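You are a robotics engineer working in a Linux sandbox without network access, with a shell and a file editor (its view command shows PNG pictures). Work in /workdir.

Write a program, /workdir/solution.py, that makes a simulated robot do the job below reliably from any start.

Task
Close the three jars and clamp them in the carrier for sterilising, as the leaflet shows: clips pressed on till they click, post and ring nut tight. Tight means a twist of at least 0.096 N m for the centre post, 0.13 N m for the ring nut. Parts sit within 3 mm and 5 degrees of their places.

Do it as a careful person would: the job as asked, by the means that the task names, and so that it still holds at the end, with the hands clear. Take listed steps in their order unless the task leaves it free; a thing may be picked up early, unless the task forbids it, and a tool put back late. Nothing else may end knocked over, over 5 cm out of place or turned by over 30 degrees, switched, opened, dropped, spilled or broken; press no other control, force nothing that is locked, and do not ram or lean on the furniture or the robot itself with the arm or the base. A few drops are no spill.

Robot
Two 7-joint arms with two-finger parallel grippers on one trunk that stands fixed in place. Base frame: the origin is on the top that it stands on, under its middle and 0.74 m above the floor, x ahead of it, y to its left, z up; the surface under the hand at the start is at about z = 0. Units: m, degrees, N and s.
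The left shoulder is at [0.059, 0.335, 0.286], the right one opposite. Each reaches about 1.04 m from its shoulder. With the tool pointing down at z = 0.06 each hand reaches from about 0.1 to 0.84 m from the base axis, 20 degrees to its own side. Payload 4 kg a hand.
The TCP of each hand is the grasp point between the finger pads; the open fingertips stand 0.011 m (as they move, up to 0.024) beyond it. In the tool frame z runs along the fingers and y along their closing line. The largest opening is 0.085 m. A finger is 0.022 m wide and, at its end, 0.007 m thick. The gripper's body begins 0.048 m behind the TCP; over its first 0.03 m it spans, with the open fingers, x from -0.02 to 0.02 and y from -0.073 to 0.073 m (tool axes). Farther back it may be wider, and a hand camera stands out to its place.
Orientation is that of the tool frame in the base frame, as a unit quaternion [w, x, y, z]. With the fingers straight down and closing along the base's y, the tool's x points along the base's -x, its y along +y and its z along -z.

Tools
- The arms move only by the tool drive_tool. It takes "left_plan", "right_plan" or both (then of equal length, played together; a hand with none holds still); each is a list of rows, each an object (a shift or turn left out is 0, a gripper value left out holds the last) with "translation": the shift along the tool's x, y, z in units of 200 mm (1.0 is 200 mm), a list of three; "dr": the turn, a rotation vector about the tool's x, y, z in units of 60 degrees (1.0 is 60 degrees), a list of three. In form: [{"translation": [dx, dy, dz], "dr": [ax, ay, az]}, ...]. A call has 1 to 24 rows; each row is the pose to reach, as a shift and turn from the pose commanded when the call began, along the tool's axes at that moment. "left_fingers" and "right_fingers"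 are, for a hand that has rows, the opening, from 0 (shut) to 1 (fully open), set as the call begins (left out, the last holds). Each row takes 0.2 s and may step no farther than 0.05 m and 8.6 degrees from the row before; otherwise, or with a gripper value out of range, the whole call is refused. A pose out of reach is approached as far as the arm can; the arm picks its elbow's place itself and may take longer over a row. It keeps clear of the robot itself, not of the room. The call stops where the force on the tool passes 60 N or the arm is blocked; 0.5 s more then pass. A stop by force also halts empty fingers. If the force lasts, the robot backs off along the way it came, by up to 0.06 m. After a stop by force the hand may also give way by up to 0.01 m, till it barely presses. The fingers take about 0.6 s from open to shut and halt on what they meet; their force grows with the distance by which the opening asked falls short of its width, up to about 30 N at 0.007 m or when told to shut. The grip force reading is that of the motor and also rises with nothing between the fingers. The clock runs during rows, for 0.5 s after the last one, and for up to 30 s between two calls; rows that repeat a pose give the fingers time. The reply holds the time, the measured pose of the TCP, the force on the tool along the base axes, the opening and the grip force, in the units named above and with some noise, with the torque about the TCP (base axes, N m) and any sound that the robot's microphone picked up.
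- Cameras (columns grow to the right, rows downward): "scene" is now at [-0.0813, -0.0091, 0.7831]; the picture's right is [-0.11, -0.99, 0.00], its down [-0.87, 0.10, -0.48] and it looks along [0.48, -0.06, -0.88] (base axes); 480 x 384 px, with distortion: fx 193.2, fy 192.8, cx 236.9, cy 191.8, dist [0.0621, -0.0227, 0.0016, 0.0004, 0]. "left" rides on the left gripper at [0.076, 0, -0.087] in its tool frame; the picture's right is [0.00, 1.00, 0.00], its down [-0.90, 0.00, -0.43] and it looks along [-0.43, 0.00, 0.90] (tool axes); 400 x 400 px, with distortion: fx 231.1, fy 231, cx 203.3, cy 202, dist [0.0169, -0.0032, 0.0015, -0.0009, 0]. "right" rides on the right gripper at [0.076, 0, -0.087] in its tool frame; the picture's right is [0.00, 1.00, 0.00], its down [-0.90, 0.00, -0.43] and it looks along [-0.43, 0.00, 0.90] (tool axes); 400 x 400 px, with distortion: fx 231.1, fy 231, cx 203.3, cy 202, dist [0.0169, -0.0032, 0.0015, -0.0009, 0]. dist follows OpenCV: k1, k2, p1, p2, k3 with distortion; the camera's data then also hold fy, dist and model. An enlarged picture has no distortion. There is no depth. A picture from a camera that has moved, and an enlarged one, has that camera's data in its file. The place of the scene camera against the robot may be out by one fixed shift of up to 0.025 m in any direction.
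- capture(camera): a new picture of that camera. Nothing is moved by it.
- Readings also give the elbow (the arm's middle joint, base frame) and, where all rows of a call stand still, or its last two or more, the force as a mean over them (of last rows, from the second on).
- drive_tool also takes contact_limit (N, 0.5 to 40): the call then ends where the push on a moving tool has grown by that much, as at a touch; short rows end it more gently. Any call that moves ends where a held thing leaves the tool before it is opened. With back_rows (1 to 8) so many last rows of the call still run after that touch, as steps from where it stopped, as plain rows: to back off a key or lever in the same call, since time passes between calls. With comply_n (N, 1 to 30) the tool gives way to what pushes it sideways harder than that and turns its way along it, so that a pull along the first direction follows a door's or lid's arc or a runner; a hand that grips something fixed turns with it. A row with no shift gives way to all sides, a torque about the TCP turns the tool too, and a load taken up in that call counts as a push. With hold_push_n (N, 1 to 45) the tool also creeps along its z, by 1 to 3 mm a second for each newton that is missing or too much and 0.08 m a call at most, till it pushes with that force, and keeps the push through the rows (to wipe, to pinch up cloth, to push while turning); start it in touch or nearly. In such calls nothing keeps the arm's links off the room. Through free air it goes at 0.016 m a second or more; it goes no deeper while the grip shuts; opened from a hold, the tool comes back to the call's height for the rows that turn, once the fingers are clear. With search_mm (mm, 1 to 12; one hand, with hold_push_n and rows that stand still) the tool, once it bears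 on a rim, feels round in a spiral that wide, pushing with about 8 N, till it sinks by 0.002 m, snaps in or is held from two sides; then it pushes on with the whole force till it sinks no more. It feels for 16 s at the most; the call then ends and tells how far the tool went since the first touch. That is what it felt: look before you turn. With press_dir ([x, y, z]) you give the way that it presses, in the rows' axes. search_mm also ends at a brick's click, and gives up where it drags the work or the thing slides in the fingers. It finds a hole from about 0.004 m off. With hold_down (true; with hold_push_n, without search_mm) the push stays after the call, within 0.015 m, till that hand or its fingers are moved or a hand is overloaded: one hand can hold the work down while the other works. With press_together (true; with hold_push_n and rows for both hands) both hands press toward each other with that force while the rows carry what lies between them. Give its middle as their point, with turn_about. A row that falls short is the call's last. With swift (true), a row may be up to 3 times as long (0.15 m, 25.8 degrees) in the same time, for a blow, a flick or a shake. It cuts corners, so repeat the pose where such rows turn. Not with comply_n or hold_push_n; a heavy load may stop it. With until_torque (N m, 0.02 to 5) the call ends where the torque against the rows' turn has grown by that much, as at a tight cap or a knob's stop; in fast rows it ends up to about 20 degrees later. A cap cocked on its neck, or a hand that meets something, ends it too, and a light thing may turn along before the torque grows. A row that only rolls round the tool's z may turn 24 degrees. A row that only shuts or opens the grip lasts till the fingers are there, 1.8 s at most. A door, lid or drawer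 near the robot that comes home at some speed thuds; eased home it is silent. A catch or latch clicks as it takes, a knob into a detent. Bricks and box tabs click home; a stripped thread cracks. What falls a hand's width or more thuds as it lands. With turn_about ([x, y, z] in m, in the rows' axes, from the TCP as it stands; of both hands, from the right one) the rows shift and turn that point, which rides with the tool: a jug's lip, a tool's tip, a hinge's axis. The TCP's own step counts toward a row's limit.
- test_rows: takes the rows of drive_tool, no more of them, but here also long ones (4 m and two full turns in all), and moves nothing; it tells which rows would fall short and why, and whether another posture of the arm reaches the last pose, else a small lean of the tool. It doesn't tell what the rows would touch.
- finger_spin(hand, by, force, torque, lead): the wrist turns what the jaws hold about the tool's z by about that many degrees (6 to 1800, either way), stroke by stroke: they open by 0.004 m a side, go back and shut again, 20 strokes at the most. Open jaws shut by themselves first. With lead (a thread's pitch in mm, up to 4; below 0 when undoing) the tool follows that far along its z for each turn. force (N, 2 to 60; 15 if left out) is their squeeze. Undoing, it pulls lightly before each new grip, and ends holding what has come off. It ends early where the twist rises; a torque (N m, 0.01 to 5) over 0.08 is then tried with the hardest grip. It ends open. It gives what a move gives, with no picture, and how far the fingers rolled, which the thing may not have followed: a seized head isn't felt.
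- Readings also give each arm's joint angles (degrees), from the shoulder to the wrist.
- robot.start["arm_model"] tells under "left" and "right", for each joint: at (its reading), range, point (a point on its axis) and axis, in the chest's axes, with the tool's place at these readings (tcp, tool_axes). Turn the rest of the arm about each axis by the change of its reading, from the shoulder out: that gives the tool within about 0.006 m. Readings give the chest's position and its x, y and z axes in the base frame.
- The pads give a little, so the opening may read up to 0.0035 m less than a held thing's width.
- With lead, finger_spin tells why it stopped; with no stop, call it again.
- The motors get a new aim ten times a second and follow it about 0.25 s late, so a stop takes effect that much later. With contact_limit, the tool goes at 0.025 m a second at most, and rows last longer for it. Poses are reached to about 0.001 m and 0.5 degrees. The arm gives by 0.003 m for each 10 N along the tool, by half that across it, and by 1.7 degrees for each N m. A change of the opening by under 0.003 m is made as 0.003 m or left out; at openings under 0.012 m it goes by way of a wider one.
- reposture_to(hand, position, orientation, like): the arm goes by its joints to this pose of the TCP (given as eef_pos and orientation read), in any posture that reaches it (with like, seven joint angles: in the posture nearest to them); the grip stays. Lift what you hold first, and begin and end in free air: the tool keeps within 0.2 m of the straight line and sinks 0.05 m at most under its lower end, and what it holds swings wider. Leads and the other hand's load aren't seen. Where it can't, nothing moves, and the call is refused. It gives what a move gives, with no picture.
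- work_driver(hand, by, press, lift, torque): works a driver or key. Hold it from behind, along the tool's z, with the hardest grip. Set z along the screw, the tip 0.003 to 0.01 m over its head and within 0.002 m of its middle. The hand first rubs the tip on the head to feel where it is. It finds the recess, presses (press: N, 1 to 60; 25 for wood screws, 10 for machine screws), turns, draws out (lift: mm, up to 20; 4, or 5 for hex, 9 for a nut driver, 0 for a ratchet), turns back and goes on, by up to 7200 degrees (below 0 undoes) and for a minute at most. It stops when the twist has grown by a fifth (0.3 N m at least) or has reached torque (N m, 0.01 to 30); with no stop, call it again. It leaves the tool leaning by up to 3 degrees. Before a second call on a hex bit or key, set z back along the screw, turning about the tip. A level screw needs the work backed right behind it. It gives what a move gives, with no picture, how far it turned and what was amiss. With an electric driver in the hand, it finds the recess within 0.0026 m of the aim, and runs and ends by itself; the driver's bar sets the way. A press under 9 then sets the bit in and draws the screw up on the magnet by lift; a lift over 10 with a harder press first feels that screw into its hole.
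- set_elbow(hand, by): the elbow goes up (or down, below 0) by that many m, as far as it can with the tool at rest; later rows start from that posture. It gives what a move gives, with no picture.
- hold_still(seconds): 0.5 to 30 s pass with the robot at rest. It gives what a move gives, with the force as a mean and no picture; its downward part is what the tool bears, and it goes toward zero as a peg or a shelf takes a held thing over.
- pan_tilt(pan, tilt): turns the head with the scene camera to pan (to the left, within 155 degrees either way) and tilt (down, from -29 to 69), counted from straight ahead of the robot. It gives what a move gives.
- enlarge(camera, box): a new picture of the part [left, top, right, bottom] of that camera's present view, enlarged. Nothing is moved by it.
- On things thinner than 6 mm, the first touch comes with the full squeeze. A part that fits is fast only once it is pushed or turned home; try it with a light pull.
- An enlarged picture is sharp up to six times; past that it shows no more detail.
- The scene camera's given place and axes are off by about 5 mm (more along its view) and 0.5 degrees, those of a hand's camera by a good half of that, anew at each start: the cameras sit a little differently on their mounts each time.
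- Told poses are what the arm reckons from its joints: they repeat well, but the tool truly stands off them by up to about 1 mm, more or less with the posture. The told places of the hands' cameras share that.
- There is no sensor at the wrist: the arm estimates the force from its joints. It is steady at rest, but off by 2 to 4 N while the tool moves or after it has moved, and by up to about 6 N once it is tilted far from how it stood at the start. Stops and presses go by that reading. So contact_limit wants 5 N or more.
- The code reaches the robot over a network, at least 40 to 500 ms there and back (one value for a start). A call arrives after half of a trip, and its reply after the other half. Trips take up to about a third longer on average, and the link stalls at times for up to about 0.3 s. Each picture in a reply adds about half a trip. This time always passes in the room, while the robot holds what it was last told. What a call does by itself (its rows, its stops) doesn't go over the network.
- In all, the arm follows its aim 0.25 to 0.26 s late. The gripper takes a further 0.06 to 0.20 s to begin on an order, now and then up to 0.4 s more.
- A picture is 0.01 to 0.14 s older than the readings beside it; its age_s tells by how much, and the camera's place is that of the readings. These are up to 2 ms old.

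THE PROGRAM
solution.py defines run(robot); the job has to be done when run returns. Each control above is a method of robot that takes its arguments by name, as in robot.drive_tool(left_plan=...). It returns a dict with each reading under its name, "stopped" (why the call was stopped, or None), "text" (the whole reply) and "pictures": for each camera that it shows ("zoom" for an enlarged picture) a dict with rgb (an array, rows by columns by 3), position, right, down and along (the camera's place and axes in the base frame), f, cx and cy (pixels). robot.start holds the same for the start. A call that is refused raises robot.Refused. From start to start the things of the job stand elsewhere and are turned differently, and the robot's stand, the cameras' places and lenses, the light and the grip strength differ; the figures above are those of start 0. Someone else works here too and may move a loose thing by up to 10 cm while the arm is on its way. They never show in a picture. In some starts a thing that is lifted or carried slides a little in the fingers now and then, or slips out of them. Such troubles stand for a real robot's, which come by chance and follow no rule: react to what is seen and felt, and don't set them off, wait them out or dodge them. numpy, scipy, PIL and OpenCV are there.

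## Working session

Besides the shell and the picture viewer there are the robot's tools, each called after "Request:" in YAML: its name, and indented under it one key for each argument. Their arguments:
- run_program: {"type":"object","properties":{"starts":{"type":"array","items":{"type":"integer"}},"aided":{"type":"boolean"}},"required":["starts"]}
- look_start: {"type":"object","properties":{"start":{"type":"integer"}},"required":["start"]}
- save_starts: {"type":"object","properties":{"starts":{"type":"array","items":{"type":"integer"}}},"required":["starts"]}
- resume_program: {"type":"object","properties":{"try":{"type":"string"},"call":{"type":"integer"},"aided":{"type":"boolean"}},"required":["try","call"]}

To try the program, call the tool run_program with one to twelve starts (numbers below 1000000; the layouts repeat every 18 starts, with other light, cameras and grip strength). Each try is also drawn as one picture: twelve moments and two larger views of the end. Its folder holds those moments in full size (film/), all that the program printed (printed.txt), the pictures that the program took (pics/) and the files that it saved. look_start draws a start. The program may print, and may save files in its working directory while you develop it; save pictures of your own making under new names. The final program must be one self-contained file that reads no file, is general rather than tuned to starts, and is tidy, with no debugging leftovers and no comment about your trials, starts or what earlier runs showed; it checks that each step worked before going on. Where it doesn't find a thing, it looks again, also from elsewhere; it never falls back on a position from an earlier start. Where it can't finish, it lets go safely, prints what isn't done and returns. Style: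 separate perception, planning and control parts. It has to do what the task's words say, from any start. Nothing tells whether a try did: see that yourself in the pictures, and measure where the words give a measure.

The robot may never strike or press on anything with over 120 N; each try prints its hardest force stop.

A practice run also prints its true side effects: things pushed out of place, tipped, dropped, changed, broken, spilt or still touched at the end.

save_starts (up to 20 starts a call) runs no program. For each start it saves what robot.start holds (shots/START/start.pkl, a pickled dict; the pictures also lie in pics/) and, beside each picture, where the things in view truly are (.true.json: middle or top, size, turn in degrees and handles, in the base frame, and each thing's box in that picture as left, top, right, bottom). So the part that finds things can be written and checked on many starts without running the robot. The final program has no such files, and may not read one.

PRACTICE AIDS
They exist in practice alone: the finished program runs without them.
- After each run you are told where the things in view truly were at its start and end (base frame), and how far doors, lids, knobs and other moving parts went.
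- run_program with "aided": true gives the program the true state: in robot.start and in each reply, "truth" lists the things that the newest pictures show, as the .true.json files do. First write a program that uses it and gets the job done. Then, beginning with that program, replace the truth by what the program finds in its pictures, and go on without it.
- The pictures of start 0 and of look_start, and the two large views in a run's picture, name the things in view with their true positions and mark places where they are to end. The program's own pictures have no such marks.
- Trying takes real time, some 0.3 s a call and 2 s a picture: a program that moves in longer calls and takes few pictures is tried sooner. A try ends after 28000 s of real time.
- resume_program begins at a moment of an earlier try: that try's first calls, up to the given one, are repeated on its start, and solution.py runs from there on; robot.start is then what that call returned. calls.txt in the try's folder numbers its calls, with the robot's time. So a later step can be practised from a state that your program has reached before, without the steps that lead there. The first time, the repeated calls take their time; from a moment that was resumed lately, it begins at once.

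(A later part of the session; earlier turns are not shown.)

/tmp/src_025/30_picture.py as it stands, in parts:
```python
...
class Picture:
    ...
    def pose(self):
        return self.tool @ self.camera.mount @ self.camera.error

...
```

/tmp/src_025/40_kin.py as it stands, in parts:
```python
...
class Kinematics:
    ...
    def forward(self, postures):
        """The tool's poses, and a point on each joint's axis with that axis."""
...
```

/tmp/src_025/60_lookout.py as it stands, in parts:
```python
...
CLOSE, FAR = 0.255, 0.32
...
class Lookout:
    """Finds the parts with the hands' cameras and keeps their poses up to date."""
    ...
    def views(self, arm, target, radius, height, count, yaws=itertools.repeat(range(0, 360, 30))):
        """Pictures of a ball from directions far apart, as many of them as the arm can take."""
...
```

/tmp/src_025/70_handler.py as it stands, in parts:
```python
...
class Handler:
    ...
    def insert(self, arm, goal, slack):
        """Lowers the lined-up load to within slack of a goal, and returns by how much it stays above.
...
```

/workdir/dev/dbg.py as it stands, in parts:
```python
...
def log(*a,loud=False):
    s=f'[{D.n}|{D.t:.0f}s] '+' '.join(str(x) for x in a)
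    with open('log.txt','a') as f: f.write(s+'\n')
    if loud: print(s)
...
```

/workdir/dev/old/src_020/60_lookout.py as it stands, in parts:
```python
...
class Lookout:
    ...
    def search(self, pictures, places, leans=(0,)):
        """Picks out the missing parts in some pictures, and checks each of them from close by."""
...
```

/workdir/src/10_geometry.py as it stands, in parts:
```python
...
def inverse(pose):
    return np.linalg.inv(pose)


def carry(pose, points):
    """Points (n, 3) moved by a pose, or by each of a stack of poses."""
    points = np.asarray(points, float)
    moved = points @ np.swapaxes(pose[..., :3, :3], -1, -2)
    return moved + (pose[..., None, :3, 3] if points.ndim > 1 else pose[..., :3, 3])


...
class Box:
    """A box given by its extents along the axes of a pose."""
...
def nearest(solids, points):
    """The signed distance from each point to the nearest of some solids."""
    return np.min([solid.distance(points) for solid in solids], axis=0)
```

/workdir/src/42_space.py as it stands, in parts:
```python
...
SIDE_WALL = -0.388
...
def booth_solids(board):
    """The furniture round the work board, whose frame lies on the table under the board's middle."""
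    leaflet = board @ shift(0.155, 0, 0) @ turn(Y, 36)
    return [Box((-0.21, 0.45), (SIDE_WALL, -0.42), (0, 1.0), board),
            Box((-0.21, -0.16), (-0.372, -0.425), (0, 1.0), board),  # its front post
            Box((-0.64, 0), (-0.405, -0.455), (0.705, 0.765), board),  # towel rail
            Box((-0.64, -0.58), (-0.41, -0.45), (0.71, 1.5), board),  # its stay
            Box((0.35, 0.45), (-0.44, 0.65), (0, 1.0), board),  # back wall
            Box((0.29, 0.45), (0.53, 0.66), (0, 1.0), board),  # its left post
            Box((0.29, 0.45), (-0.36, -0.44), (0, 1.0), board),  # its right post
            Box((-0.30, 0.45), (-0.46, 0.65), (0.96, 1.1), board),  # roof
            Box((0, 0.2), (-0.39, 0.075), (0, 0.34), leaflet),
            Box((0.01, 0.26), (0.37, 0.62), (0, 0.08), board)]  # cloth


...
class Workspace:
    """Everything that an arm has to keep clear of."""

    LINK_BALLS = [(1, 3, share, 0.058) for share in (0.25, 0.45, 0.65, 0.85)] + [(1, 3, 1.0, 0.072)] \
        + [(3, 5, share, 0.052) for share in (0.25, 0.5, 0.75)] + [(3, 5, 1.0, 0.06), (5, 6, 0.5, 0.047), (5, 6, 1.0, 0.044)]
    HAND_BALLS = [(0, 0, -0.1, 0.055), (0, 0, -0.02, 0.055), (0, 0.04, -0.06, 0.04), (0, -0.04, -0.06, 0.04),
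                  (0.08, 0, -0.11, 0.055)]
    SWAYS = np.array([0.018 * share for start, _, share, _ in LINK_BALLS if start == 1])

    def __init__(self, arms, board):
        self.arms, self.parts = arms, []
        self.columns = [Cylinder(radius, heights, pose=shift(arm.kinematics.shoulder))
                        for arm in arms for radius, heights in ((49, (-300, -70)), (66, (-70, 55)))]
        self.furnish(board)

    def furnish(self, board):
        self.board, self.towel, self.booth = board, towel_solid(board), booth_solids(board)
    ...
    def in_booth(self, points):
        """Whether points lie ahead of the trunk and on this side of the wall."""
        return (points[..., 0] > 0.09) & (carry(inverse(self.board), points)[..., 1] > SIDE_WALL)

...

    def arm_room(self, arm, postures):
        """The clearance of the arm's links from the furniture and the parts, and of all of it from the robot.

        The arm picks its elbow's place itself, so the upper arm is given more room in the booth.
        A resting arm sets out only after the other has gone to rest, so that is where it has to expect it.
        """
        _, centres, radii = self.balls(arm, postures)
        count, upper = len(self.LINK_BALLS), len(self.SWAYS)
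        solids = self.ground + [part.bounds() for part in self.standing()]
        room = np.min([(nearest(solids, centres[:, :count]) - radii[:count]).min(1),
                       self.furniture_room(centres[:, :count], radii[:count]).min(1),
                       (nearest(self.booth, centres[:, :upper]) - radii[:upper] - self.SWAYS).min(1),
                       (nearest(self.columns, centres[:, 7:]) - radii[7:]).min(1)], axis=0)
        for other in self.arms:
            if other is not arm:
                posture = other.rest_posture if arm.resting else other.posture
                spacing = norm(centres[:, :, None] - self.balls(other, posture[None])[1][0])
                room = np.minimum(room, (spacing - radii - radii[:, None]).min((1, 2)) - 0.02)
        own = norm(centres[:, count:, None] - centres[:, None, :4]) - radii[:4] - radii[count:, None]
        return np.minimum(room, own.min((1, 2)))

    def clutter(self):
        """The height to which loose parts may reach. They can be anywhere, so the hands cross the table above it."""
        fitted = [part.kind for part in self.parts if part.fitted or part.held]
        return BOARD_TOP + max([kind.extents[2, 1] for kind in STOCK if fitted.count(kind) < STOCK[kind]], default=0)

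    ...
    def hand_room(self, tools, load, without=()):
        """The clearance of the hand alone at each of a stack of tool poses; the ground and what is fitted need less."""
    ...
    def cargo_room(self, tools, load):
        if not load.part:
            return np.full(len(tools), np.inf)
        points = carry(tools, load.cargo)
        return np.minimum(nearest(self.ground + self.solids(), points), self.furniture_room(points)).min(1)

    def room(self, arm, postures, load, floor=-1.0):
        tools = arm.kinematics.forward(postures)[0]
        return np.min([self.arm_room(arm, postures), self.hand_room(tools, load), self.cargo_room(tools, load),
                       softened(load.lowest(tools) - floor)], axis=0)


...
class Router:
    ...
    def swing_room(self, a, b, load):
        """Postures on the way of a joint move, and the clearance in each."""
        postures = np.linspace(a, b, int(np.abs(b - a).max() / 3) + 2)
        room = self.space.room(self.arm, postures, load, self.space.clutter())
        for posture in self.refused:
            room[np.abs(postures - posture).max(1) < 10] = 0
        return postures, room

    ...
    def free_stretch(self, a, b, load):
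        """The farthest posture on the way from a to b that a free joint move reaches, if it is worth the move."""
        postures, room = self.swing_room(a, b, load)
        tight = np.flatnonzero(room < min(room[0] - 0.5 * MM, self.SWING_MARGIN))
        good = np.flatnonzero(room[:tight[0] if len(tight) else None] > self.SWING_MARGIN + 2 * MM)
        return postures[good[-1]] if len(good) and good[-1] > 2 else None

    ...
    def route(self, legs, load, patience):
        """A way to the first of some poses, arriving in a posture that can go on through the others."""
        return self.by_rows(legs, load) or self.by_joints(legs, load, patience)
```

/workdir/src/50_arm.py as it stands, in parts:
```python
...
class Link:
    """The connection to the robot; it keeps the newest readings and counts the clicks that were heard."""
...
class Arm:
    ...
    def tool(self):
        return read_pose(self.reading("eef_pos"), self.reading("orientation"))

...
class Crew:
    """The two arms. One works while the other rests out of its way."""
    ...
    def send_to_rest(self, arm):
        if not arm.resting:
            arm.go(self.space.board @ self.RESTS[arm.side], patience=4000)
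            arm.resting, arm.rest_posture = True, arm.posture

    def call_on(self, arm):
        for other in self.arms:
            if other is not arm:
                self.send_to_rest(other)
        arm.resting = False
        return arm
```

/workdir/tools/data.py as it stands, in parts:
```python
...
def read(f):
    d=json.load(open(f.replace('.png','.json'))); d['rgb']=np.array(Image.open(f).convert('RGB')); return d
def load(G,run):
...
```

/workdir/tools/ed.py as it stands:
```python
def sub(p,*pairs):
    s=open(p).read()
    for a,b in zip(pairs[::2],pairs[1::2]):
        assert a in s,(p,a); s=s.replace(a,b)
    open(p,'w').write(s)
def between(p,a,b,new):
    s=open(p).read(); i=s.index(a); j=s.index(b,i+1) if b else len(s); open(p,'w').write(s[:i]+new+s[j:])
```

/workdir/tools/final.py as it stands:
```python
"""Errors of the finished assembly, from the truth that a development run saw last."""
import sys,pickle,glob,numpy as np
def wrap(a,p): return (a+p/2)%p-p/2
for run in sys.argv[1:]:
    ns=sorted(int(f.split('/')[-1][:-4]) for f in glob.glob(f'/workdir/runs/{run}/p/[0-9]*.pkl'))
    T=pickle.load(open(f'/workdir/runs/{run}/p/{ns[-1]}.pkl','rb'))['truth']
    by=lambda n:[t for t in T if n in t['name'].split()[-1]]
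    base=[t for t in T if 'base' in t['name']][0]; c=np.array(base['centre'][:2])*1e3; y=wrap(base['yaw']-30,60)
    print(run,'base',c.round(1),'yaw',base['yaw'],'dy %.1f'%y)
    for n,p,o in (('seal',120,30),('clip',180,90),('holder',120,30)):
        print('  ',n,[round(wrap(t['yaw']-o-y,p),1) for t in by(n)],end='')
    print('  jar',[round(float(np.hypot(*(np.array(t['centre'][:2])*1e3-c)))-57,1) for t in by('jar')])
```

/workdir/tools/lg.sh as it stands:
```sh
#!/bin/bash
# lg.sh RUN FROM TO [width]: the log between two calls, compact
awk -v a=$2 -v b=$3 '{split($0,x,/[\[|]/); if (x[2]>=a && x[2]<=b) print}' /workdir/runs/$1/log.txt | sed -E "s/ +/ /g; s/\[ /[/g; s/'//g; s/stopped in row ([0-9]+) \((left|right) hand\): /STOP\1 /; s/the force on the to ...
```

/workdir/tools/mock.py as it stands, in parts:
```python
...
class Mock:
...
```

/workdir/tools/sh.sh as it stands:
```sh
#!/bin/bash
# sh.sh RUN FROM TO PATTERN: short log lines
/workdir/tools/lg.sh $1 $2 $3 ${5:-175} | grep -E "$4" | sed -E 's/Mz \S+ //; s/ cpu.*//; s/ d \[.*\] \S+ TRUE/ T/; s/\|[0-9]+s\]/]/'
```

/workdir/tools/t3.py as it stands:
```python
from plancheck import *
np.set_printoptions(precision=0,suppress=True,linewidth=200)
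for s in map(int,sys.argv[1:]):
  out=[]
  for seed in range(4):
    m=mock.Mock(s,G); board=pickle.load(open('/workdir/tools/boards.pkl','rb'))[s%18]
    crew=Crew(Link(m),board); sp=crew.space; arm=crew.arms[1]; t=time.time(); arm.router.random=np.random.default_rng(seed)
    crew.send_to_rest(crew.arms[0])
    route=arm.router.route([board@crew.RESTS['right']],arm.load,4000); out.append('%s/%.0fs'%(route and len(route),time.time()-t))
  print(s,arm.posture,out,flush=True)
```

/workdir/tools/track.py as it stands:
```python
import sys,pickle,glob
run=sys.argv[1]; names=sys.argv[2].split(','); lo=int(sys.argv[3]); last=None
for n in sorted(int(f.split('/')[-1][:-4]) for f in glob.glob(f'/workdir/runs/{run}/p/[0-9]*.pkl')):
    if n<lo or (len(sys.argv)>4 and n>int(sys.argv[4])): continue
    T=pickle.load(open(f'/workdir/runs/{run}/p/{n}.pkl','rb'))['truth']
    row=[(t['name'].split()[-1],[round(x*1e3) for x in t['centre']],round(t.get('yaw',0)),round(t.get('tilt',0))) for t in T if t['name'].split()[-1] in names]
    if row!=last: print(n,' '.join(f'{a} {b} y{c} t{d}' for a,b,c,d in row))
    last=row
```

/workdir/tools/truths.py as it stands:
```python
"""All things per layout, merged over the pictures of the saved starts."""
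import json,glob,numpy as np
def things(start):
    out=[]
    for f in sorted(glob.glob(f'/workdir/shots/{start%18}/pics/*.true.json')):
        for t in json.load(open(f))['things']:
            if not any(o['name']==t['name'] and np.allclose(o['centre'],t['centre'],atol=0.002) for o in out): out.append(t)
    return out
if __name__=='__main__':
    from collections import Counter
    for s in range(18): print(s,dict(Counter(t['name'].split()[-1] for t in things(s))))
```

View /workdir/runs/025_start61/film/09_1419s.png

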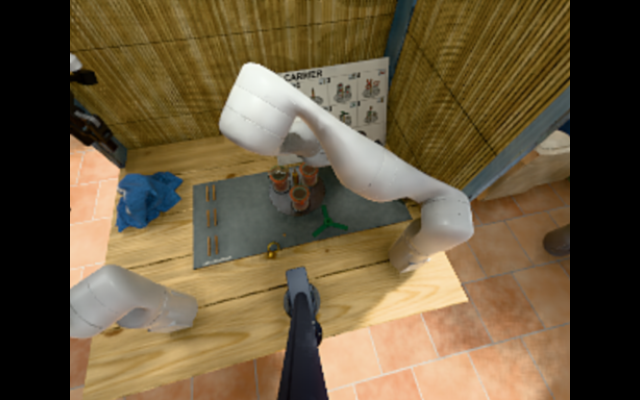

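```bash
cd /workdir; cat > /tmp/e.py <<'E'
import sys; sys.path.insert(0,'/workdir/tools')
from ed import *
p='src/42_space.py'
sub(p,"    SWAYS = np.array([0.018 * share for start, _, share, _ in LINK_BALLS if start == 1])\n",
"    UPPER_ARM, SWAY = np.array([share for start, _, share, _ in LINK_BALLS if start == 1]), 0.012\n",
"len(self.LINK_BALLS), len(self.SWAYS)","len(self.LINK_BALLS), len(self.UPPER_ARM)",
"(nearest(self.booth, centres[:, :upper]) - radii[:upper] - self.SWAYS).min(1),","(nearest(self.booth, centres[:, :upper]) - radii[:upper] - sway * self.UPPER_ARM).min(1),",
"def arm_room(self, arm, postures):","def arm_room(self, arm, postures, sway=SWAY):",
"The arm picks its elbow's place itself, so the upper arm is given more room in the booth.","The arm picks its elbow's place itself, so in the booth that is allowed some sway.",
"""    def room(self, arm, postures, load, floor=-1.0):
        tools = arm.kinematics.forward(postures)[0]
        return np.min([self.arm_room(arm, postures), self.hand_room(tools, load), self.cargo_room(tools, load),
""","""    def room(self, arm, postures, load, floor=-1.0, sway=SWAY):
        tools = arm.kinematics.forward(postures)[0]
        return np.min([self.arm_room(arm, postures, sway), self.hand_room(tools, load), self.cargo_room(tools, load),
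""",
"self.space.room(self.arm, postures, load, self.space.clutter())","self.space.room(self.arm, postures, load, self.space.clutter(), sway=0)",
"""            Box((-0.21, -0.16), (-0.372, -0.425), (0, 1.0), board),  # its front post
""","""            Box((-0.16, 0.45), (SIDE_WALL + 0.012, -0.42), (0.58, 1.0), board),  # room for the elbow's housing
            Box((-0.21, -0.16), (-0.372, -0.425), (0, 1.0), board),  # the wall's front post
""")
E
python /tmp/e.py; cd tools; export OMP_NUM_THREADS=1; (timeout 300 python t3.py 22 3 > /tmp/a.txt 2>&1 &) ; timeout 300 python t3.py 57 > /tmp/b.txt 2>&1; sleep 30; cat /tmp/a.txt /tmp/b.txt
```

```text
22 [-104.   45.  -96.  110.   46.   81.  175.] ['7/5s', '7/12s', '10/10s', '10/14s']
3 [ 68. -54.  64. 104.  48. 102. 175.] ['5/2s', '6/2s', '5/2s', '4/2s']
57 [ -96.   45.  -74.   88.   44.   80. -160.] ['12/13s', '10/14s', '9/8s', '9/14s']
```

Request:
save_starts:
  starts: [72,73,74,75,76,77,78,79,80,81,82,83,84,85,86,87,88,89,93,94]

```text
shots/72: start.pkl, pics/000_scene.true.json, pics/000_right.true.json, pics/000_left.true.json
shots/73: start.pkl, pics/000_scene.true.json, pics/000_right.true.json, pics/000_left.true.json
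shots/74: start.pkl, pics/000_scene.true.json, pics/000_right.true.json, pics/000_left.true.json
shots/75: start.pkl, pics/000_scene.true.json, pics/000_right.true.json, pics/000_left.true.json
shots/76: start.pkl, pics/000_scene.true.json, pics/000_right.true.json, pics/000_left.true.json
shots/77: start.pkl, pics/000_scene.true.json, pics/000_right.true.json, pics/000_left.true.json
shots/78: start.pkl, pics/000_scene.true.json, pics/000_right.true.json, pics/000_left.true.json
shots/79: start.pkl, pics/000_scene.true.json, pics/000_right.true.json, pics/000_left.true.json
shots/80: start.pkl, pics/000_scene.true.json, pics/000_right.true.json, pics/000_left.true.json
shots/81: start.pkl, pics/000_scene.true.json, pics/000_right.true.json, pics/000_left.true.json
shots/82: start.pkl, pics/000_scene.true.json, pics/000_right.true.json, pics/000_left.true.json
shots/83: start.pkl, pics/000_scene.true.json, pics/000_right.true.json, pics/000_left.true.json
shots/84: start.pkl, pics/000_scene.true.json, pics/000_right.true.json, pics/000_left.true.json
shots/85: start.pkl, pics/000_scene.true.json, pics/000_right.true.json, pics/000_left.true.json
shots/86: start.pkl, pics/000_scene.true.json, pics/000_right.true.json, pics/000_left.true.json
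shots/87: start.pkl, pics/000_scene.true.json, pics/000_right.true.json, pics/000_left.true.json
shots/88: start.pkl, pics/000_scene.true.json, pics/000_right.true.json, pics/000_left.true.json
shots/89: start.pkl, pics/000_scene.true.json, pics/000_right.true.json, pics/000_left.true.json
shots/93: start.pkl, pics/000_scene.true.json, pics/000_right.true.json, pics/000_left.true.json
shots/94: start.pkl, pics/000_scene.true.json, pics/000_right.true.json, pics/000_left.true.json
```

```bash
cd /workdir/tools; export OMP_NUM_THREADS=1; (timeout 550 python startcheck.py 3 22 57 14 39 50 0 1 4 5 7 15 16 17 45 47 > /tmp/a.txt 2>&1 &) ; timeout 550 python startcheck.py 72 73 74 75 76 77 78 79 80 81 82 83 84 85 86 87 88 89 93 94 > /tmp/b.txt 2>&1; sleep 30; cat /tmp/a.txt /tmp/b.txt
```

```text
3 [201.   8.] [2, 'there is no free way for the right arm'] cpu 148 sim 6 calls 4
22 [89.  5.] [2, 4, 6, 4, 6] cpu 20 sim 177 calls 89
57 [116.   6.] [2, 4, 6, 4, 6] cpu 22 sim 175 calls 80
14 [138.  -4.] [2, 4, 6, 4, 6] cpu 7 sim 101 calls 60
39 [202.  33.] [2, 4, 6, 4, 6] cpu 7 sim 108 calls 56
50 [167.  43.] [2, 4, 6, 4, 6] cpu 8 sim 104 calls 59
0 [187. -15.] [2, 4, 6, 4, 6] cpu 10 sim 96 calls 56
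1 [190.   3.] [2, 4, 6, 4, 6] cpu 14 sim 102 calls 60
4 [174.  -7.] [2, 4, 6, 4, 6] cpu 10 sim 124 calls 72
5 [169.  -3.] [2, 4, 6, 4, 6] cpu 17 sim 150 calls 80
7 [175.  -6.] [2, 4, 6, 4, 6] cpu 15 sim 132 calls 73
72 [187.   6.] [2, 4, 6, 4, 6] cpu 30 sim 169 calls 87
73 [199. -17.] [2, 4, 6, 4, 6] cpu 9 sim 125 calls 70
74 [179.   6.] [2, 4, 6, 4, 6] cpu 24 sim 160 calls 83
75 [196.   8.] [2, 4, 6, 4, 6] cpu 23 sim 130 calls 66
76 [179.  -0.] [2, 4, 6, 4, 6] cpu 13 sim 127 calls 72
77 [169.  -0.] [2, 4, 6, 4, 6] cpu 13 sim 131 calls 69
78 [132.  34.] [2, 4, 6, 4, 6] cpu 9 sim 120 calls 67
79 [173.   1.] [2, 4, 6, 4, 6] cpu 13 sim 127 calls 72
80 [123.   1.] [2, 4, 6, 4, 6] cpu 10 sim 101 calls 61
81 [189.  77.] [2, 4, 6, 4, 6] cpu 11 sim 101 calls 59
82 [167.  -7.] [2, 4, 6, 4, 6] cpu 8 sim 103 calls 58
83 [190.  -6.] [2, 4, 6, 4, 6] cpu 9 sim 100 calls 58
84 [165. -11.] [2, 4, 6, 4, 6] cpu 10 sim 99 calls 59
85 [138.   0.] [2, 4, 6, 4, 6] cpu 10 sim 120 calls 66
86 [127.  -2.] [2, 4, 6, 4, 6] cpu 10 sim 101 calls 61
87 [172.  -5.] [2, 4, 6, 4, 6] cpu 14 sim 110 calls 63
88 [137.  -6.] [2, 4, 6, 4, 6] cpu 12 sim 115 calls 65
89 [151. -11.] [2, 4, 6, 4, 6] cpu 10 sim 99 calls 59
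93 [115.  53.] [2, 4, 6, 4, 6] cpu 11 sim 118 calls 56
94 [120.   4.] [2, 4, 6, 4, 6] cpu 13 sim 145 calls 79
```

```bash
cd /workdir/tools; export OMP_NUM_THREADS=1; cat /tmp/a.txt | tail -5; cat > t4.py <<'E'
from plancheck import *
np.set_printoptions(precision=0,suppress=True,linewidth=200)
s=3
m=mock.Mock(s,G); board=pickle.load(open('/workdir/tools/boards.pkl','rb'))[s%18]
crew=Crew(Link(m),board); sp=crew.space; arm=crew.arms[1]; R=arm.router; lo=Lookout(crew)
lo.views(crew.arms[0],lo.carrier.pose[:3,3],0.16,FAR,2); print(crew.arms[0].posture,carry(inverse(board),crew.arms[0].tool[:3,3])*1e3)
_s=R.swings
def sw(start,goals,load,patience):
    print('swings',start,sp.room(arm,start[None],load,sp.clutter())*1e3,len(goals),[(g.round(),sp.room(arm,g[None],load,sp.clutter())*1e3) for g in goals]); t=time.time()
    for a in [start]+goals:
      n=0
      for i in range(200):
        aim=np.clip(a+R.random.normal(0,80,7),R.kinematics.low+10,R.kinematics.high-10); r=R.free_stretch(a,aim,load)
        if r is not None: n+=1
      print('first stretches',n,time.time()-t)
    r=_s(start,goals,load,500); print(r and len(r),time.time()-t); return r
R.swings=sw
R.route([board@crew.RESTS['right']],arm.load,4000)
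E
python t4.py
```

```text
15 [170.   1.] [2, 4, 6, 4, 6] cpu 16 sim 151 calls 81
16 [193. -22.] [2, 4, 6, 4, 6] cpu 18 sim 133 calls 72
17 [191. -13.] [2, 4, 6, 4, 6] cpu 10 sim 97 calls 57
45 [108. -10.] [2, 4, 6, 4, 6] cpu 10 sim 96 calls 58
47 [188. -20.] [2, 4, 6, 4, 6] cpu 11 sim 108 calls 60
[ 71.  35. -35.  77.  47.  91. 105.] [-150.  -33.  284.]
swings [ 68. -54.  64. 104.  48. 102. 175.] [8.] 4 [(array([  1.,  24.,  11.,  52.,  -4., 105.,   8.]), array([30.])), (array([ 11.,  25.,  31.,  52., -13., 106.,  14.]), array([30.])), (array([-10.,  25., -10.,  51.,   4., 105.,   2.]), array([30.])), (array([ 19.,  27.,  49.,  52., -21., 107.,  20.]), array([21.]))]
first stretches 33 0.9268953800201416
first stretches 119 1.889467477798462
first stretches 81 2.813032865524292
first stretches 121 3.752174139022827
first stretches 40 4.659510135650635
None 7.232726335525513
swings [ 68. -54.  64. 104.  48. 102. 175.] [8.] 4 [(array([  1.,  24.,  11.,  52.,  -4., 105.,   8.]), array([30.])), (array([ 11.,  25.,  31.,  52., -13., 106.,  14.]), array([30.])), (array([-10.,  25., -10.,  51.,   4., 105.,   2.]), array([30.])), (array([ 19.,  27.,  49.,  52., -21., 107.,  20.]), array([21.]))]
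first stretches 30 0.8716566562652588
first stretches 101 1.7739007472991943
first stretches 82 2.675130605697632
first stretches 115 3.58520770072937
first stretches 25 4.489716053009033
None 7.263580799102783
```

```bash
cd /workdir; cat > /tmp/e.py <<'E'
import sys; sys.path.insert(0,'/workdir/tools')
from ed import *
sub('src/50_arm.py','''    def call_on(self, arm):
        for other in self.arms:
            if other is not arm:
''','''    def call_on(self, arm):
        """Has the other arm make way. If that is outside the booth, it needs all the room to come in."""
        for other in self.arms:
            if other is not arm:
                if not self.space.in_booth(other.tool[:3, 3]):
                    self.send_to_rest(arm)
''')
E
python /tmp/e.py; cd tools; export OMP_NUM_THREADS=1; (timeout 550 python startcheck.py 3 22 57 72 74 75 > /tmp/a.txt 2>&1 &) ; python track.py 025_start55 holder 900 | cut -c1-200 | head -40; python final.py 025_start55 025_start54 025_start61 | cut -c1-600; sleep 100; cat /tmp/a.txt
```

```text
902 holder [411, -43, 131] y154 t0
1038 holder [410, -42, 131] y154 t0
025_start55 base [405. -55.] yaw -90.0 dy 0.0
   seal [-2.0, 1.0, 0.0]   clip [0.0, 1.0, 0.0]   holder [4.0]  jar [-0.6, -1.0, -1.4]
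025_start54 base [406. -55.] yaw -90.0 dy 0.0
   seal [-1.0, 0.0, -1.0]   clip [0.0, 0.0, 0.0]   holder [1.0]  jar [-0.9, -2.0, 0.3]
025_start61 base [355. -55.] yaw -90.0 dy 0.0
   seal [-2.0, 1.0, 0.0]   clip [0.0, 0.0, -1.0]   holder [-1.0]  jar [0.8, -2.0, -0.1]
3 [201.   8.] [2, 4, 6, 4, 6] cpu 10 sim 138 calls 68
22 [89.  5.] [2, 4, 6, 4, 6] cpu 17 sim 175 calls 82
57 [116.   6.] [2, 4, 6, 4, 6] cpu 21 sim 168 calls 78
72 [187.   6.] [2, 4, 6, 4, 6] cpu 29 sim 176 calls 89
74 [179.   6.] [2, 4, 6, 4, 6] cpu 21 sim 162 calls 83
```

```bash
cd /workdir/tools; grep -n "holder" ../runs/025_start55/log.txt | grep -v "^.*\. " | cut -c1-230 | tail -32; cat track.py
```

```text
81:[106|174s]   identify holder 0.78 c1.25 (265.2,-130.4,10.4|y-0.1 t0.2) mid [ 265.2 -130.4   18.5] TRUE(278,-130,18|y90 t0 z10-26) [99, 103, 106]
845:[830|1416s] next_move right holder (265.2,-130.4,10.0|y-0.1 t0.0) w28/0 pitch 15->15 SEAT (405.2,-55.1,122.8|y59.9 t0.0) cost 97 cpu 0.7
848:[834|1421s]   fit holder 0.78/347 c1.33 (265.1,-130.2,10.1|y-0.2 t0.0) d [-0.1  0.2  0.1] 0.1 TRUE(278,-130,18|y90 t0 z10-26)
851:[839|1428s]   fit holder 0.80/212 c1.13 (265.2,-129.9,10.3|y-0.3 t0.0) d [0.1 0.3 0.3] 0.2 TRUE(278,-130,18|y90 t0 z10-26)
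860:[845|1436s]   fit held_holder 0.74/212 c1.12 (405.1,-55.4,165.5|y59.6 t0.4) d [0.1 0.1 0.1] 0.4 TRUE(411,-44,173|y150 t0 z165-181)
869:[852|1444s]   fit held_holder 0.82/215 c1.20 (265.0,-129.0,30.5|y-0.5 t0.6) d [-0.1  0.1 -0.2] 0.2 TRUE(278,-129,38|y90 t0 z30-47)
887:[872|1477s]   identify holder 0.78 c1.28 (264.7,-128.8,10.3|y-0.3 t0.5) mid [ 264.6 -128.7   18.4] TRUE(278,-129,18|y90 t0 z10-26) [866, 869, 872]
888:[872|1477s] next_move right holder (264.6,-128.7,10.0|y-0.3 t0.0) w28/0 pitch 0->0 SEAT (405.1,-55.5,122.8|y63.4 t0.0) cost 136 cpu 0.8
902:[887|1496s]   fit held_holder 0.77/258 c1.01 (263.9,-128.8,34.0|y-0.2 t0.7) d [-0.1  0.1 -0.2] 0.2 TRUE(278,-129,42|y90 t0 z34-50)
908:[892|1502s]   fit held_holder 0.67/263 c1.03 (405.6,-53.6,164.7|y62.8 t0.4) d [0.4 0.3 0.8] 0.8 TRUE(411,-42,172|y153 t0 z164-180)
912:[896|1505s]   fit held_holder 0.70/268 c1.03 (404.5,-54.3,152.3|y63.0 t0.2) d [0.2 0.3 0.5] 0.4 TRUE(410,-42,160|y153 t0 z152-168)
921:[903|1514s] DONE holder (404.5,-55.5,122.8|y63.4 t0.0) TRUE(411,-43,131|y154 t0 z123-139)
979:[960|1596s]   fit holder 0.71/243 c1.09 (404.7,-54.8,123.0|y63.8 t0.0) d [0.2 0.8 0.2] 0.4 TRUE(411,-43,131|y154 t0 z123-139)
import sys,pickle,glob
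run=sys.argv[1]; names=sys.argv[2].split(','); lo=int(sys.argv[3]); last=None
for n in sorted(int(f.split('/')[-1][:-4]) for f in glob.glob(f'/workdir/runs/{run}/p/[0-9]*.pkl')):
    if n<lo or (len(sys.argv)>4 and n>int(sys.argv[4])): continue
    T=pickle.load(open(f'/workdir/runs/{run}/p/{n}.pkl','rb'))['truth']
    row=[(t['name'].split()[-1],[round(x*1e3) for x in t['centre']],round(t.get('yaw',0)),round(t.get('tilt',0))) for t in T if t['name'].split()[-1] in names]
    if row!=last: print(n,' '.join(f'{a} {b} y{c} t{d}' for a,b,c,d in row))
    last=row
```

```bash
cd /workdir/tools; ./sh.sh 025_start55 843 890 "carrier\|post\|Setback\|SETBACK\|view" 220; grep -n "carrier" ../runs/025_start55/log.txt | cut -c1-200; for r in 025_start63 025_start70; do grep -B3 -A8 "carrier is not" ../runs/$r/log.txt | grep -v "^.*\]     \. " | cut -c1-200; done
```

```text
5:[8|8s] find_carrier (404.6,-60.3,10.0|y59.2 t0.0) cpu 1.0
18:[24|41s] calibrate left [ 2.1 -0.8 -1.2] [-0.08, 0.55, 0.01] carrier (405.2,-55.2,10.0|y59.9 t0.0) cpu 1.7
44:[59|94s] calibrate right [-1.6 -1.9 -2.9] [-0.04, -0.19, -0.07] carrier (404.9,-55.0,10.0|y60.0 t0.0) cpu 2.9
215:[263|412s]   fit carrier 0.63/613 c0.86 (405.2,-55.1,11.0|y59.9 t0.0) d [ 0.2 -0.1  1. ] 0.1 TRUE(405,-55,25|y-90 t0 z10-39)
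249:[293|594s]   fit carrier 0.64/572 c0.84 (405.3,-54.9,10.7|y60.5 t0.0) d [0.1 0.2 0.7] 0.6 TRUE(405,-55,25|y-90 t0 z10-39)
277:[318|623s]   fit carrier 0.58/460 c0.54 (405.2,-55.4,11.2|y60.1 t0.0) d [-0.1 -0.4  1.2] 0.4 TRUE(405,-55,25|y-90 t0 z10-39)
305:[343|652s]   fit carrier 0.60/383 c0.54 (405.1,-54.8,10.6|y59.9 t0.0) d [-0.1  0.5  0.6] 0.2 TRUE(405,-55,25|y-90 t0 z10-39)
862:[846|1436s] line_up SETBACK the carrier is not where it was
863:[846|1436s] CLEAR HAND <run_path>.Setback: the carrier is not where it was
880:[863|1460s] find_carrier (405.1,-55.3,10.0|y63.4 t0.0) cpu 3.0
[821|1322s]   fit held_holder 0.70/210 c1.09 (406.0,-54.0,164.4|y-59.8 t0.6) d [0. 0. 0.] 0.0 TRUE(411,-66,172|y30 t0 z163-180)
[821|1322s]   fit held_holder 0.71/206 c1.05 (405.7,-53.5,164.0|y-59.8 t1.3) d [-0.2  0.4 -0.4] 0.8 TRUE(411,-66,172|y30 t0 z163-180)
[822|1322s]   fit post 0.00/1 c0.00 (405.7,-54.2,24.3|y-14.8 t0.0) d [0. 0. 0.] 0.0 TRUE(405,-55,87|y-98 t0 z25-150)
[822|1322s] line_up SETBACK the carrier is not where it was
[822|1322s] CLEAR HAND <run_path>.Setback: the carrier is not where it was
[825|1325s]   fit held_holder 0.70/210 c1.08 (405.4,-54.2,194.1|y-59.8 t0.6) d [0. 0. 0.] 0.0 TRUE(411,-66,202|y30 t0 z193-210)
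[825|1325s]   fit held_holder 0.70/206 c1.07 (405.2,-53.7,193.8|y-59.8 t1.3) d [-0.2  0.4 -0.3] 0.7 TRUE(411,-66,202|y30 t0 z193-210)
[828|1329s]   fit held_holder 0.77/210 c1.13 (266.0,-129.5,30.2|y-0.2 t0.6) d [ 0.  0. -0.] 0.0 TRUE(278,-131,38|y90 t0 z29-46)
[828|1329s]   fit held_holder 0.77/209 c1.13 (265.8,-129.5,29.9|y-0.1 t0.8) d [-0.2  0.  -0.3] 0.2 TRUE(278,-131,38|y90 t0 z29-46)
[829|1332s] lower 0.2 mm above cpu 0.0
[1020|1737s]   fit held_holder 0.79/200 c1.22 (404.6,-53.3,164.4|y59.0 t0.6) d [-0.  0. -0.] 0.0 TRUE(411,-42,172|y149 t0 z163-180)
[1020|1737s]   fit held_holder 0.80/203 c1.22 (404.6,-53.3,164.4|y59.0 t0.6) d [-0.  0. -0.] 0.0 TRUE(411,-42,172|y149 t0 z163-180)
[1021|1737s]   fit post 0.00/1 c0.00 (405.0,-53.7,24.3|y-15.1 t0.0) d [0. 0. 0.] 0.0 TRUE(405,-55,87|y-104 t0 z25-150)
[1021|1737s] line_up SETBACK the carrier is not where it was
[1021|1737s] CLEAR HAND <run_path>.Setback: the carrier is not where it was
[1024|1741s]   fit held_holder 0.79/200 c1.20 (404.8,-53.2,194.8|y59.0 t0.6) d [-0.  0. -0.] 0.0 TRUE(411,-42,202|y149 t0 z194-210)
[1024|1741s]   fit held_holder 0.79/201 c1.19 (404.8,-53.3,194.7|y59.0 t0.7) d [-0.  -0.  -0.1] 0.1 TRUE(411,-42,202|y149 t0 z194-210)
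[1027|1745s]   fit held_holder 0.82/200 c1.19 (265.3,-131.6,29.9|y0.3 t0.4) d [ 0.  0. -0.] 0.0 TRUE(278,-131,37|y90 t0 z29-45)
[1027|1745s]   fit held_holder 0.82/202 c1.20 (265.2,-131.6,29.8|y0.3 t0.4) d [-0.2  0.  -0.1] 0.1 TRUE(278,-131,37|y90 t0 z29-45)
[1028|1748s] lower 0.0 mm above cpu 0.0
```

```bash
cd /workdir; ls runs/025_start55/o/084[56]* runs/025_start63/o/082[12]* runs/025_start70/o/102[01]*; python - <<'E'
from PIL import Image
import glob
fs=[glob.glob(f'/workdir/runs/{r}/o/{n}_post*')[0] for r,n in (('025_start55','0846'),('025_start63','0822'),('025_start70','1021'))]
ok=[sorted(glob.glob(f'/workdir/runs/025_start{s}/o/*_post*'))[-1] for s in (54,61,65)]
W=Image.new('RGB',(1350,900))
for i,f in enumerate(fs+ok): W.paste(Image.open(f).resize((450,450)),(450*(i%3),450*(i//3)))
W.save('/workdir/v/a.png')
E
grep -h "fit post" runs/02[35]*/log.txt | awk -F'[][|]' '$2>700' | cut -c1-120
```

```text
runs/025_start55/o/0845_held_holder0.jpg
runs/025_start55/o/0845_held_holder1.jpg
runs/025_start63/o/0821_held_holder0.jpg
runs/025_start63/o/0821_held_holder1.jpg
runs/025_start70/o/1020_held_holder0.jpg
runs/025_start70/o/1020_held_holder1.jpg
[1105|1716s]   fit post 0.66/88 c0.46 (406.6,-54.8,24.5|y-29.8 t0.0) d [ 1.5 -0.   0.2] 0.0 TRUE(405,-54,87|y-119 t0 z25
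[767|1266s]   fit post 0.00/1 c0.00 (404.9,-55.1,24.3|y45.1 t0.0) d [0. 0. 0.] 0.0 TRUE(405,-55,87|y-37 t0 z25-150)
[814|1337s]   fit post 0.74/133 c0.69 (404.3,-55.5,24.6|y47.1 t0.0) d [-0.1  0.2  0.3] 0.0 TRUE(405,-55,87|y-37 t0 z25-1
[888|1434s]   fit post 0.53/173 c0.68 (403.5,-55.7,24.1|y-45.4 t0.0) d [-0.5  0.1 -0.2] 0.0 TRUE(406,-55,87|y-126 t0 z25
[1167|2124s]   fit post 0.69/81 c0.49 (406.3,-105.3,24.2|y-15.2 t0.0) d [ 2.1  0.2 -0.1] 0.0 TRUE(405,-105,87|y-98 t0 z2
[1017|1683s]   fit post 0.67/162 c0.83 (353.9,-54.7,24.1|y-30.3 t0.0) d [-0.9  0.7 -0.2] 0.0 TRUE(355,-55,87|y-121 t0 z2
[914|1621s]   fit post 0.64/159 c0.78 (354.8,-54.8,24.4|y-15.1 t0.0) d [-1.4 -0.3  0.1] 0.0 TRUE(355,-55,87|y-105 t0 z25
[937|1549s]   fit post 0.78/78 c0.58 (405.9,-54.5,24.7|y45.1 t0.0) d [1.4 0.8 0.4] 0.0 TRUE(405,-55,87|y-43 t0 z25-150)
[972|1590s]   fit post 0.78/85 c0.60 (406.1,-55.1,24.5|y45.1 t0.0) d [ 0.2 -0.6  0.2] 0.0 TRUE(405,-55,87|y-43 t0 z25-15
[1019|1652s]   fit post 0.69/175 c0.81 (404.7,-55.6,24.6|y-15.5 t0.0) d [-0.5 -1.1  0.3] 0.0 TRUE(405,-55,87|y-101 t0 z2
[900|1546s]   fit post 0.60/26 c0.51 (405.5,-55.0,24.1|y30.1 t0.0) d [ 0.9  0.  -0.2] 0.0 TRUE(405,-55,87|y-48 t0 z25-15
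[846|1436s]   fit post 0.00/1 c0.00 (405.2,-55.1,24.3|y-0.1 t0.0) d [0. 0. 0.] 0.0 TRUE(405,-55,87|y-85 t0 z25-150)
[893|1502s]   fit post 0.78/130 c0.67 (404.5,-55.5,24.5|y3.4 t0.0) d [-0.5  0.   0.2] 0.0 TRUE(405,-55,87|y-85 t0 z25-15
[1007|1767s]   fit post 0.74/105 c0.60 (356.1,-54.9,24.6|y-44.9 t0.0) d [1.5 0.1 0.3] 0.0 TRUE(355,-55,87|y-134 t0 z25-1
[822|1322s]   fit post 0.00/1 c0.00 (405.7,-54.2,24.3|y-14.8 t0.0) d [0. 0. 0.] 0.0 TRUE(405,-55,87|y-98 t0 z25-150)
[889|1411s]   fit post 0.53/199 c0.73 (404.8,-54.0,24.8|y-15.7 t0.0) d [-1.2 -2.   0.5] 0.0 TRUE(405,-55,87|y-98 t0 z25-
[930|1665s]   fit post 0.63/165 c0.84 (405.7,-54.4,23.6|y44.4 t0.0) d [-0.4  0.8 -0.7] 0.0 TRUE(405,-55,87|y-34 t0 z25-1
[1027|1965s]   fit post 0.62/198 c0.73 (404.4,-54.2,24.6|y45.1 t0.0) d [-0.5  0.5  0.3] 0.0 TRUE(405,-55,87|y-39 t0 z25-
[859|1441s]   fit post 0.76/158 c0.92 (404.3,-55.3,24.2|y30.2 t0.0) d [-0.2  0.5 -0.1] 0.0 TRUE(405,-55,87|y-55 t0 z25-1
[941|1600s]   fit post 0.69/162 c0.70 (404.5,-55.4,24.5|y30.1 t0.0) d [-0.8 -0.4  0.2] 0.0 TRUE(405,-55,87|y-47 t0 z25-1
[1144|2236s]   fit post 0.47/14 c0.00 (354.7,-53.9,24.3|y-29.9 t0.0) d [-0.5  0.4 -0. ] 0.0 TRUE(355,-55,87|y-114 t0 z25
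[1021|1737s]   fit post 0.00/1 c0.00 (405.0,-53.7,24.3|y-15.1 t0.0) d [0. 0. 0.] 0.0 TRUE(405,-55,87|y-104 t0 z25-150)
[1066|1804s]   fit post 0.71/187 c0.80 (404.6,-55.1,25.0|y-12.9 t0.0) d [-0.8 -2.1  0.7] 0.0 TRUE(405,-55,87|y-104 t0 z2
[1033|1774s]   fit post 0.78/85 c0.61 (406.3,-54.6,24.1|y-14.8 t0.0) d [ 0.4  0.1 -0.2] 0.0 TRUE(405,-55,87|y-99 t0 z25-Traceback (most recent call last):
  File "<stdin>", line 3, in <module>
IndexError: list index out of range
```

View /workdir/v/a.png

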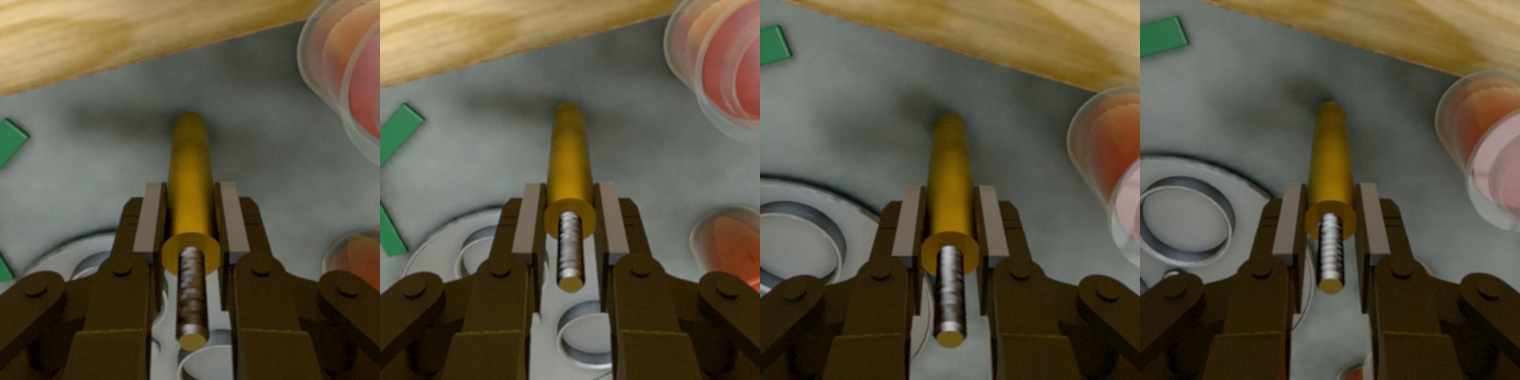

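```bash
cd /workdir; python - <<'E'
import glob,re,collections,numpy as np
out=collections.defaultdict(list)
for f in sorted(glob.glob('runs/02[345]_*/log.txt')):
    L=open(f).read().split('\n')
    for a,b in zip(L,L[1:]):
        m=re.search(r'fit (carrier|jar|holder|post) ([\d.]+)/(\d+) c([\d.]+) .* d \[(.*?)\]',b); h=re.search(r'fit held_(\w+)|SLID (\w+)',a)
        if m and h: out[(h.group(1) or h.group(2),m.group(1))].append((float(m.group(2)),int(m.group(3)),np.hypot(*map(float,m.group(5).split()[:2]))))
for k,v in out.items():
    v=np.array(v); print(k,len(v),'score',np.percentile(v[:,0],[0,5,50]).round(2),'support',np.percentile(v[:,1],[0,5,50]).round(),'d',np.percentile(v[:,2],[50,95,100]).round(1))
E
cat src/32_fit.py | sed -n 1,128p
```

```text
('post', 'carrier') 20 score [0.53 0.53 0.59] support [588. 593. 608.] d [0.7 1.5 2.2]
('jar', 'carrier') 60 score [0.44 0.5  0.57] support [299. 342. 462.] d [0.6 1.6 1.8]
('seal', 'jar') 72 score [0.18 0.36 0.58] support [ 10.  15. 552.] d [0.9 2.2 3.3]
('lid', 'jar') 59 score [0.38 0.47 0.59] support [323. 396. 478.] d [1.2 2.3 3.5]
('clip', 'jar') 58 score [0.48 0.53 0.62] support [363. 380. 424.] d [0.9 1.8 2.2]
('holder', 'post') 24 score [0.   0.   0.66] support [  1.   1. 118.] d [0.8 2.2 2.3]
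('nut', 'holder') 19 score [0.64 0.65 0.74] support [241. 242. 293.] d [0.8 1.3 1.3]
# ======================================================================================
# Perception: fitting a part's edges to pictures
# ======================================================================================

ARM_ERROR = 0.6 * MM


def outline(edges, pose, eye):
    """The points and tangents of a part's edges as an eye sees them."""
    points, tangents = carry(pose, edges[..., :3]), edges[..., 3:6] @ np.swapaxes(pose[..., :3, :3], -1, -2)
    bulge, aside = edges[..., 6:], np.cross(tangents, points - eye)
    sine = np.clip(bulge / np.maximum(norm(aside), MM)[..., None], -0.5, 0.5)
    return points + bulge * (np.sqrt(1 - sine ** 2) * unit(aside) + sine * np.cross(tangents, unit(aside))), tangents


def visible_edges(kind, pose, picture, blockers=()):
    eye = picture.pose[:3, 3]
    points, tangents = outline(kind.edges, pose, eye)
    keep = picture.inside(picture.project(points)) & (norm(np.cross(tangents, unit(points - eye))) > 0.25)
    for solids, place, reach in ((kind.opaque, pose, 2 * kind.radius), (picture.hand, picture.tool, 0.25),
                                 (blockers, np.eye(4), 0.2)):
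        local = inverse(place)
        keep[keep] = ~hidden(carry(local, points[keep]), carry(local, eye), solids, reach)
    return kind.edges[keep]


class Trace:
    """A part's visible edges in one picture, matched to the edges that the picture shows.

    offset is how far the camera seems to have stood from its place; axes has its z along the line of sight.
    """

    def __init__(self, kind, pose, picture, blockers=()):
        self.picture, self.edges = picture, visible_edges(kind, pose, picture, blockers)
        self.offset = np.zeros(3)
        self.sight = carry(inverse(picture.pose), carry(pose, kind.middle))
        self.axes = frame(self.sight, Y, self.sight)[:3, :3]

    def project(self, pose):
        """Sets the edges' places and normals in the picture, and its pixels per metre there."""
        self.camera = self.picture.pose @ shift(self.offset)
        self.points, tangents = outline(self.edges, pose, self.camera[:3, 3])
        self.pixels = self.picture.project(self.points, self.camera)
        along = unit(self.picture.project(self.points + MM * tangents, self.camera) - self.pixels)
        self.normals = np.c_[-along[:, 1], along[:, 0]]
        self.seen = (self.points - self.camera[:3, 3]) @ self.camera[:3, :3]
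        self.scale = self.picture.f / np.maximum(self.seen[:, 2], 0.02)

    def match(self, pose, reach):
        """For each edge point the distance to the likeliest edge in the picture, and its weight."""
        self.project(pose)
        spread = max(reach * np.median(self.scale), 0.9)
        steps = np.arange(-int(2 * spread) - 2, int(2 * spread) + 3)
        strength = self.picture.contrast(self.pixels[:, None] + steps[:, None] * self.normals[:, None], self.normals)
        before, here, after = strength[:, :-2], strength[:, 1:-1], strength[:, 2:]
        places = steps[1:-1] + np.clip((after - before) / np.maximum(4 * here - 2 * before - 2 * after, 1e-6), -0.5, 0.5)
        weights = ((here > before) & (here >= after)) * here ** 2 / (here ** 2 + CLEAR_EDGE ** 2)
        weights = weights * np.exp(-0.5 * (places / spread) ** 2)
        best = np.arange(len(weights)), (weights * here ** 0.25).argmax(1)
        return places[best] / self.scale, weights[best]

    def levers(self, centre):
        """How the edges move along their normals as the part moves, and as the camera does."""
        ray = self.seen[:, :2] / self.seen[:, 2:]
        push = np.c_[self.normals, -(self.normals * ray).sum(1)]
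        world = push @ self.camera[:3, :3].T
        return np.c_[world, np.cross(self.points - centre, world)], -np.c_[push, np.cross(self.seen, push)]


def leeway(shifts, turns, axes=np.eye(4)):
    """The weights that tie a fit to its first guess, from the expected errors (mm, degrees) along some axes."""
    spread = np.r_[np.broadcast_to(shifts, 3) * MM, np.radians(np.broadcast_to(turns, 3))]
    return np.kron(np.eye(2), axes[:3, :3].T) / spread[:, None]


FREE = leeway(10, 15)
STANDING = leeway((10, 10, 0.01), (0.01, 0.01, 15))
NUDGED = leeway((2, 2, 1.5), (0.01, 0.01, 2))


class Fit:
    """The pose of a part that agrees best with some pictures. score is the share of its edges that show."""

    REACHES = (3 * MM, 1.5 * MM, 0.8 * MM, 0.4 * MM)

    def __init__(self, kind, guess, pictures, ties=FREE, reaches=REACHES, blockers=(), calibrate=False):
        self.kind, self.guess, self.pose, self.ties = kind, guess, guess, ties
        self.calibrate, self.traces = calibrate, []
        offsets = {}
        for reach in reaches:
            self.traces = [Trace(kind, self.pose, picture, blockers) for picture in pictures]
            self.traces = [trace for trace in self.traces if len(trace.edges) > 5]
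            for trace in self.traces:
                trace.offset = offsets.setdefault(trace.picture, trace.offset)
            for _ in range(3):
                self.improve(reach)
        weights = np.concatenate([trace.match(self.pose, 0.4 * MM)[1] for trace in self.traces] + [np.zeros(1)])
        self.score, self.support = weights.mean(), len(weights)

    def improve(self, reach):
        """One least-squares step for the pose, a small offset of each picture and perhaps the camera's error."""
        centre, count = carry(self.pose, self.kind.middle), 12 + 3 * len(self.traces)
        gone = np.r_[centre - carry(self.guess, self.kind.middle),
                     Rotation.from_matrix(self.pose[:3, :3] @ self.guess[:3, :3].T).as_rotvec()]
        rows, wanted = [np.c_[self.ties, np.zeros((6, count - 6))]], [-self.ties @ gone]
        mounting = leeway((2, 2, 3), 0.3) if self.calibrate else leeway(1e-4, 1e-4)
        error = self.traces[0].picture.camera.error if self.calibrate and self.traces else np.eye(4)
        rows.append(np.c_[np.zeros((6, 6)), mounting, np.zeros((6, count - 12))])
        wanted.append(-mounting @ np.r_[error[:3, 3], np.radians(turn_vector(np.eye(4), error))])
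        for index, trace in enumerate(self.traces):
            misses, weights = trace.match(self.pose, reach)
            weights = np.sqrt(weights * min(1, 30 / len(weights))) / (0.8 * reach)
            part, camera = trace.levers(centre)
            own = np.eye(count)[12 + 3 * index:15 + 3 * index]
            spread = np.hypot(ARM_ERROR if len(self.traces) > 1 else 1e-5, self.kind.doubt * norm(trace.sight) * Z)
            stay = trace.axes.T / spread[:, None]
            rows += [(np.c_[part, camera, np.zeros((len(part), count - 12))] + camera[:, :3] @ own) * weights[:, None],
                     stay @ own]
            wanted += [misses * weights, -stay @ trace.offset]
        rows, wanted = np.concatenate(rows), np.concatenate(wanted)
        step = np.linalg.solve(rows.T @ rows, rows.T @ wanted)
        self.pose = shift(centre) @ twist(step[:6]) @ shift(-centre) @ self.pose
        for trace, change in zip(self.traces, step[12:].reshape(-1, 3)):
            trace.offset += change
        if self.calibrate and self.traces:
            self.traces[0].picture.camera.error = error @ twist(step[6:12])
```

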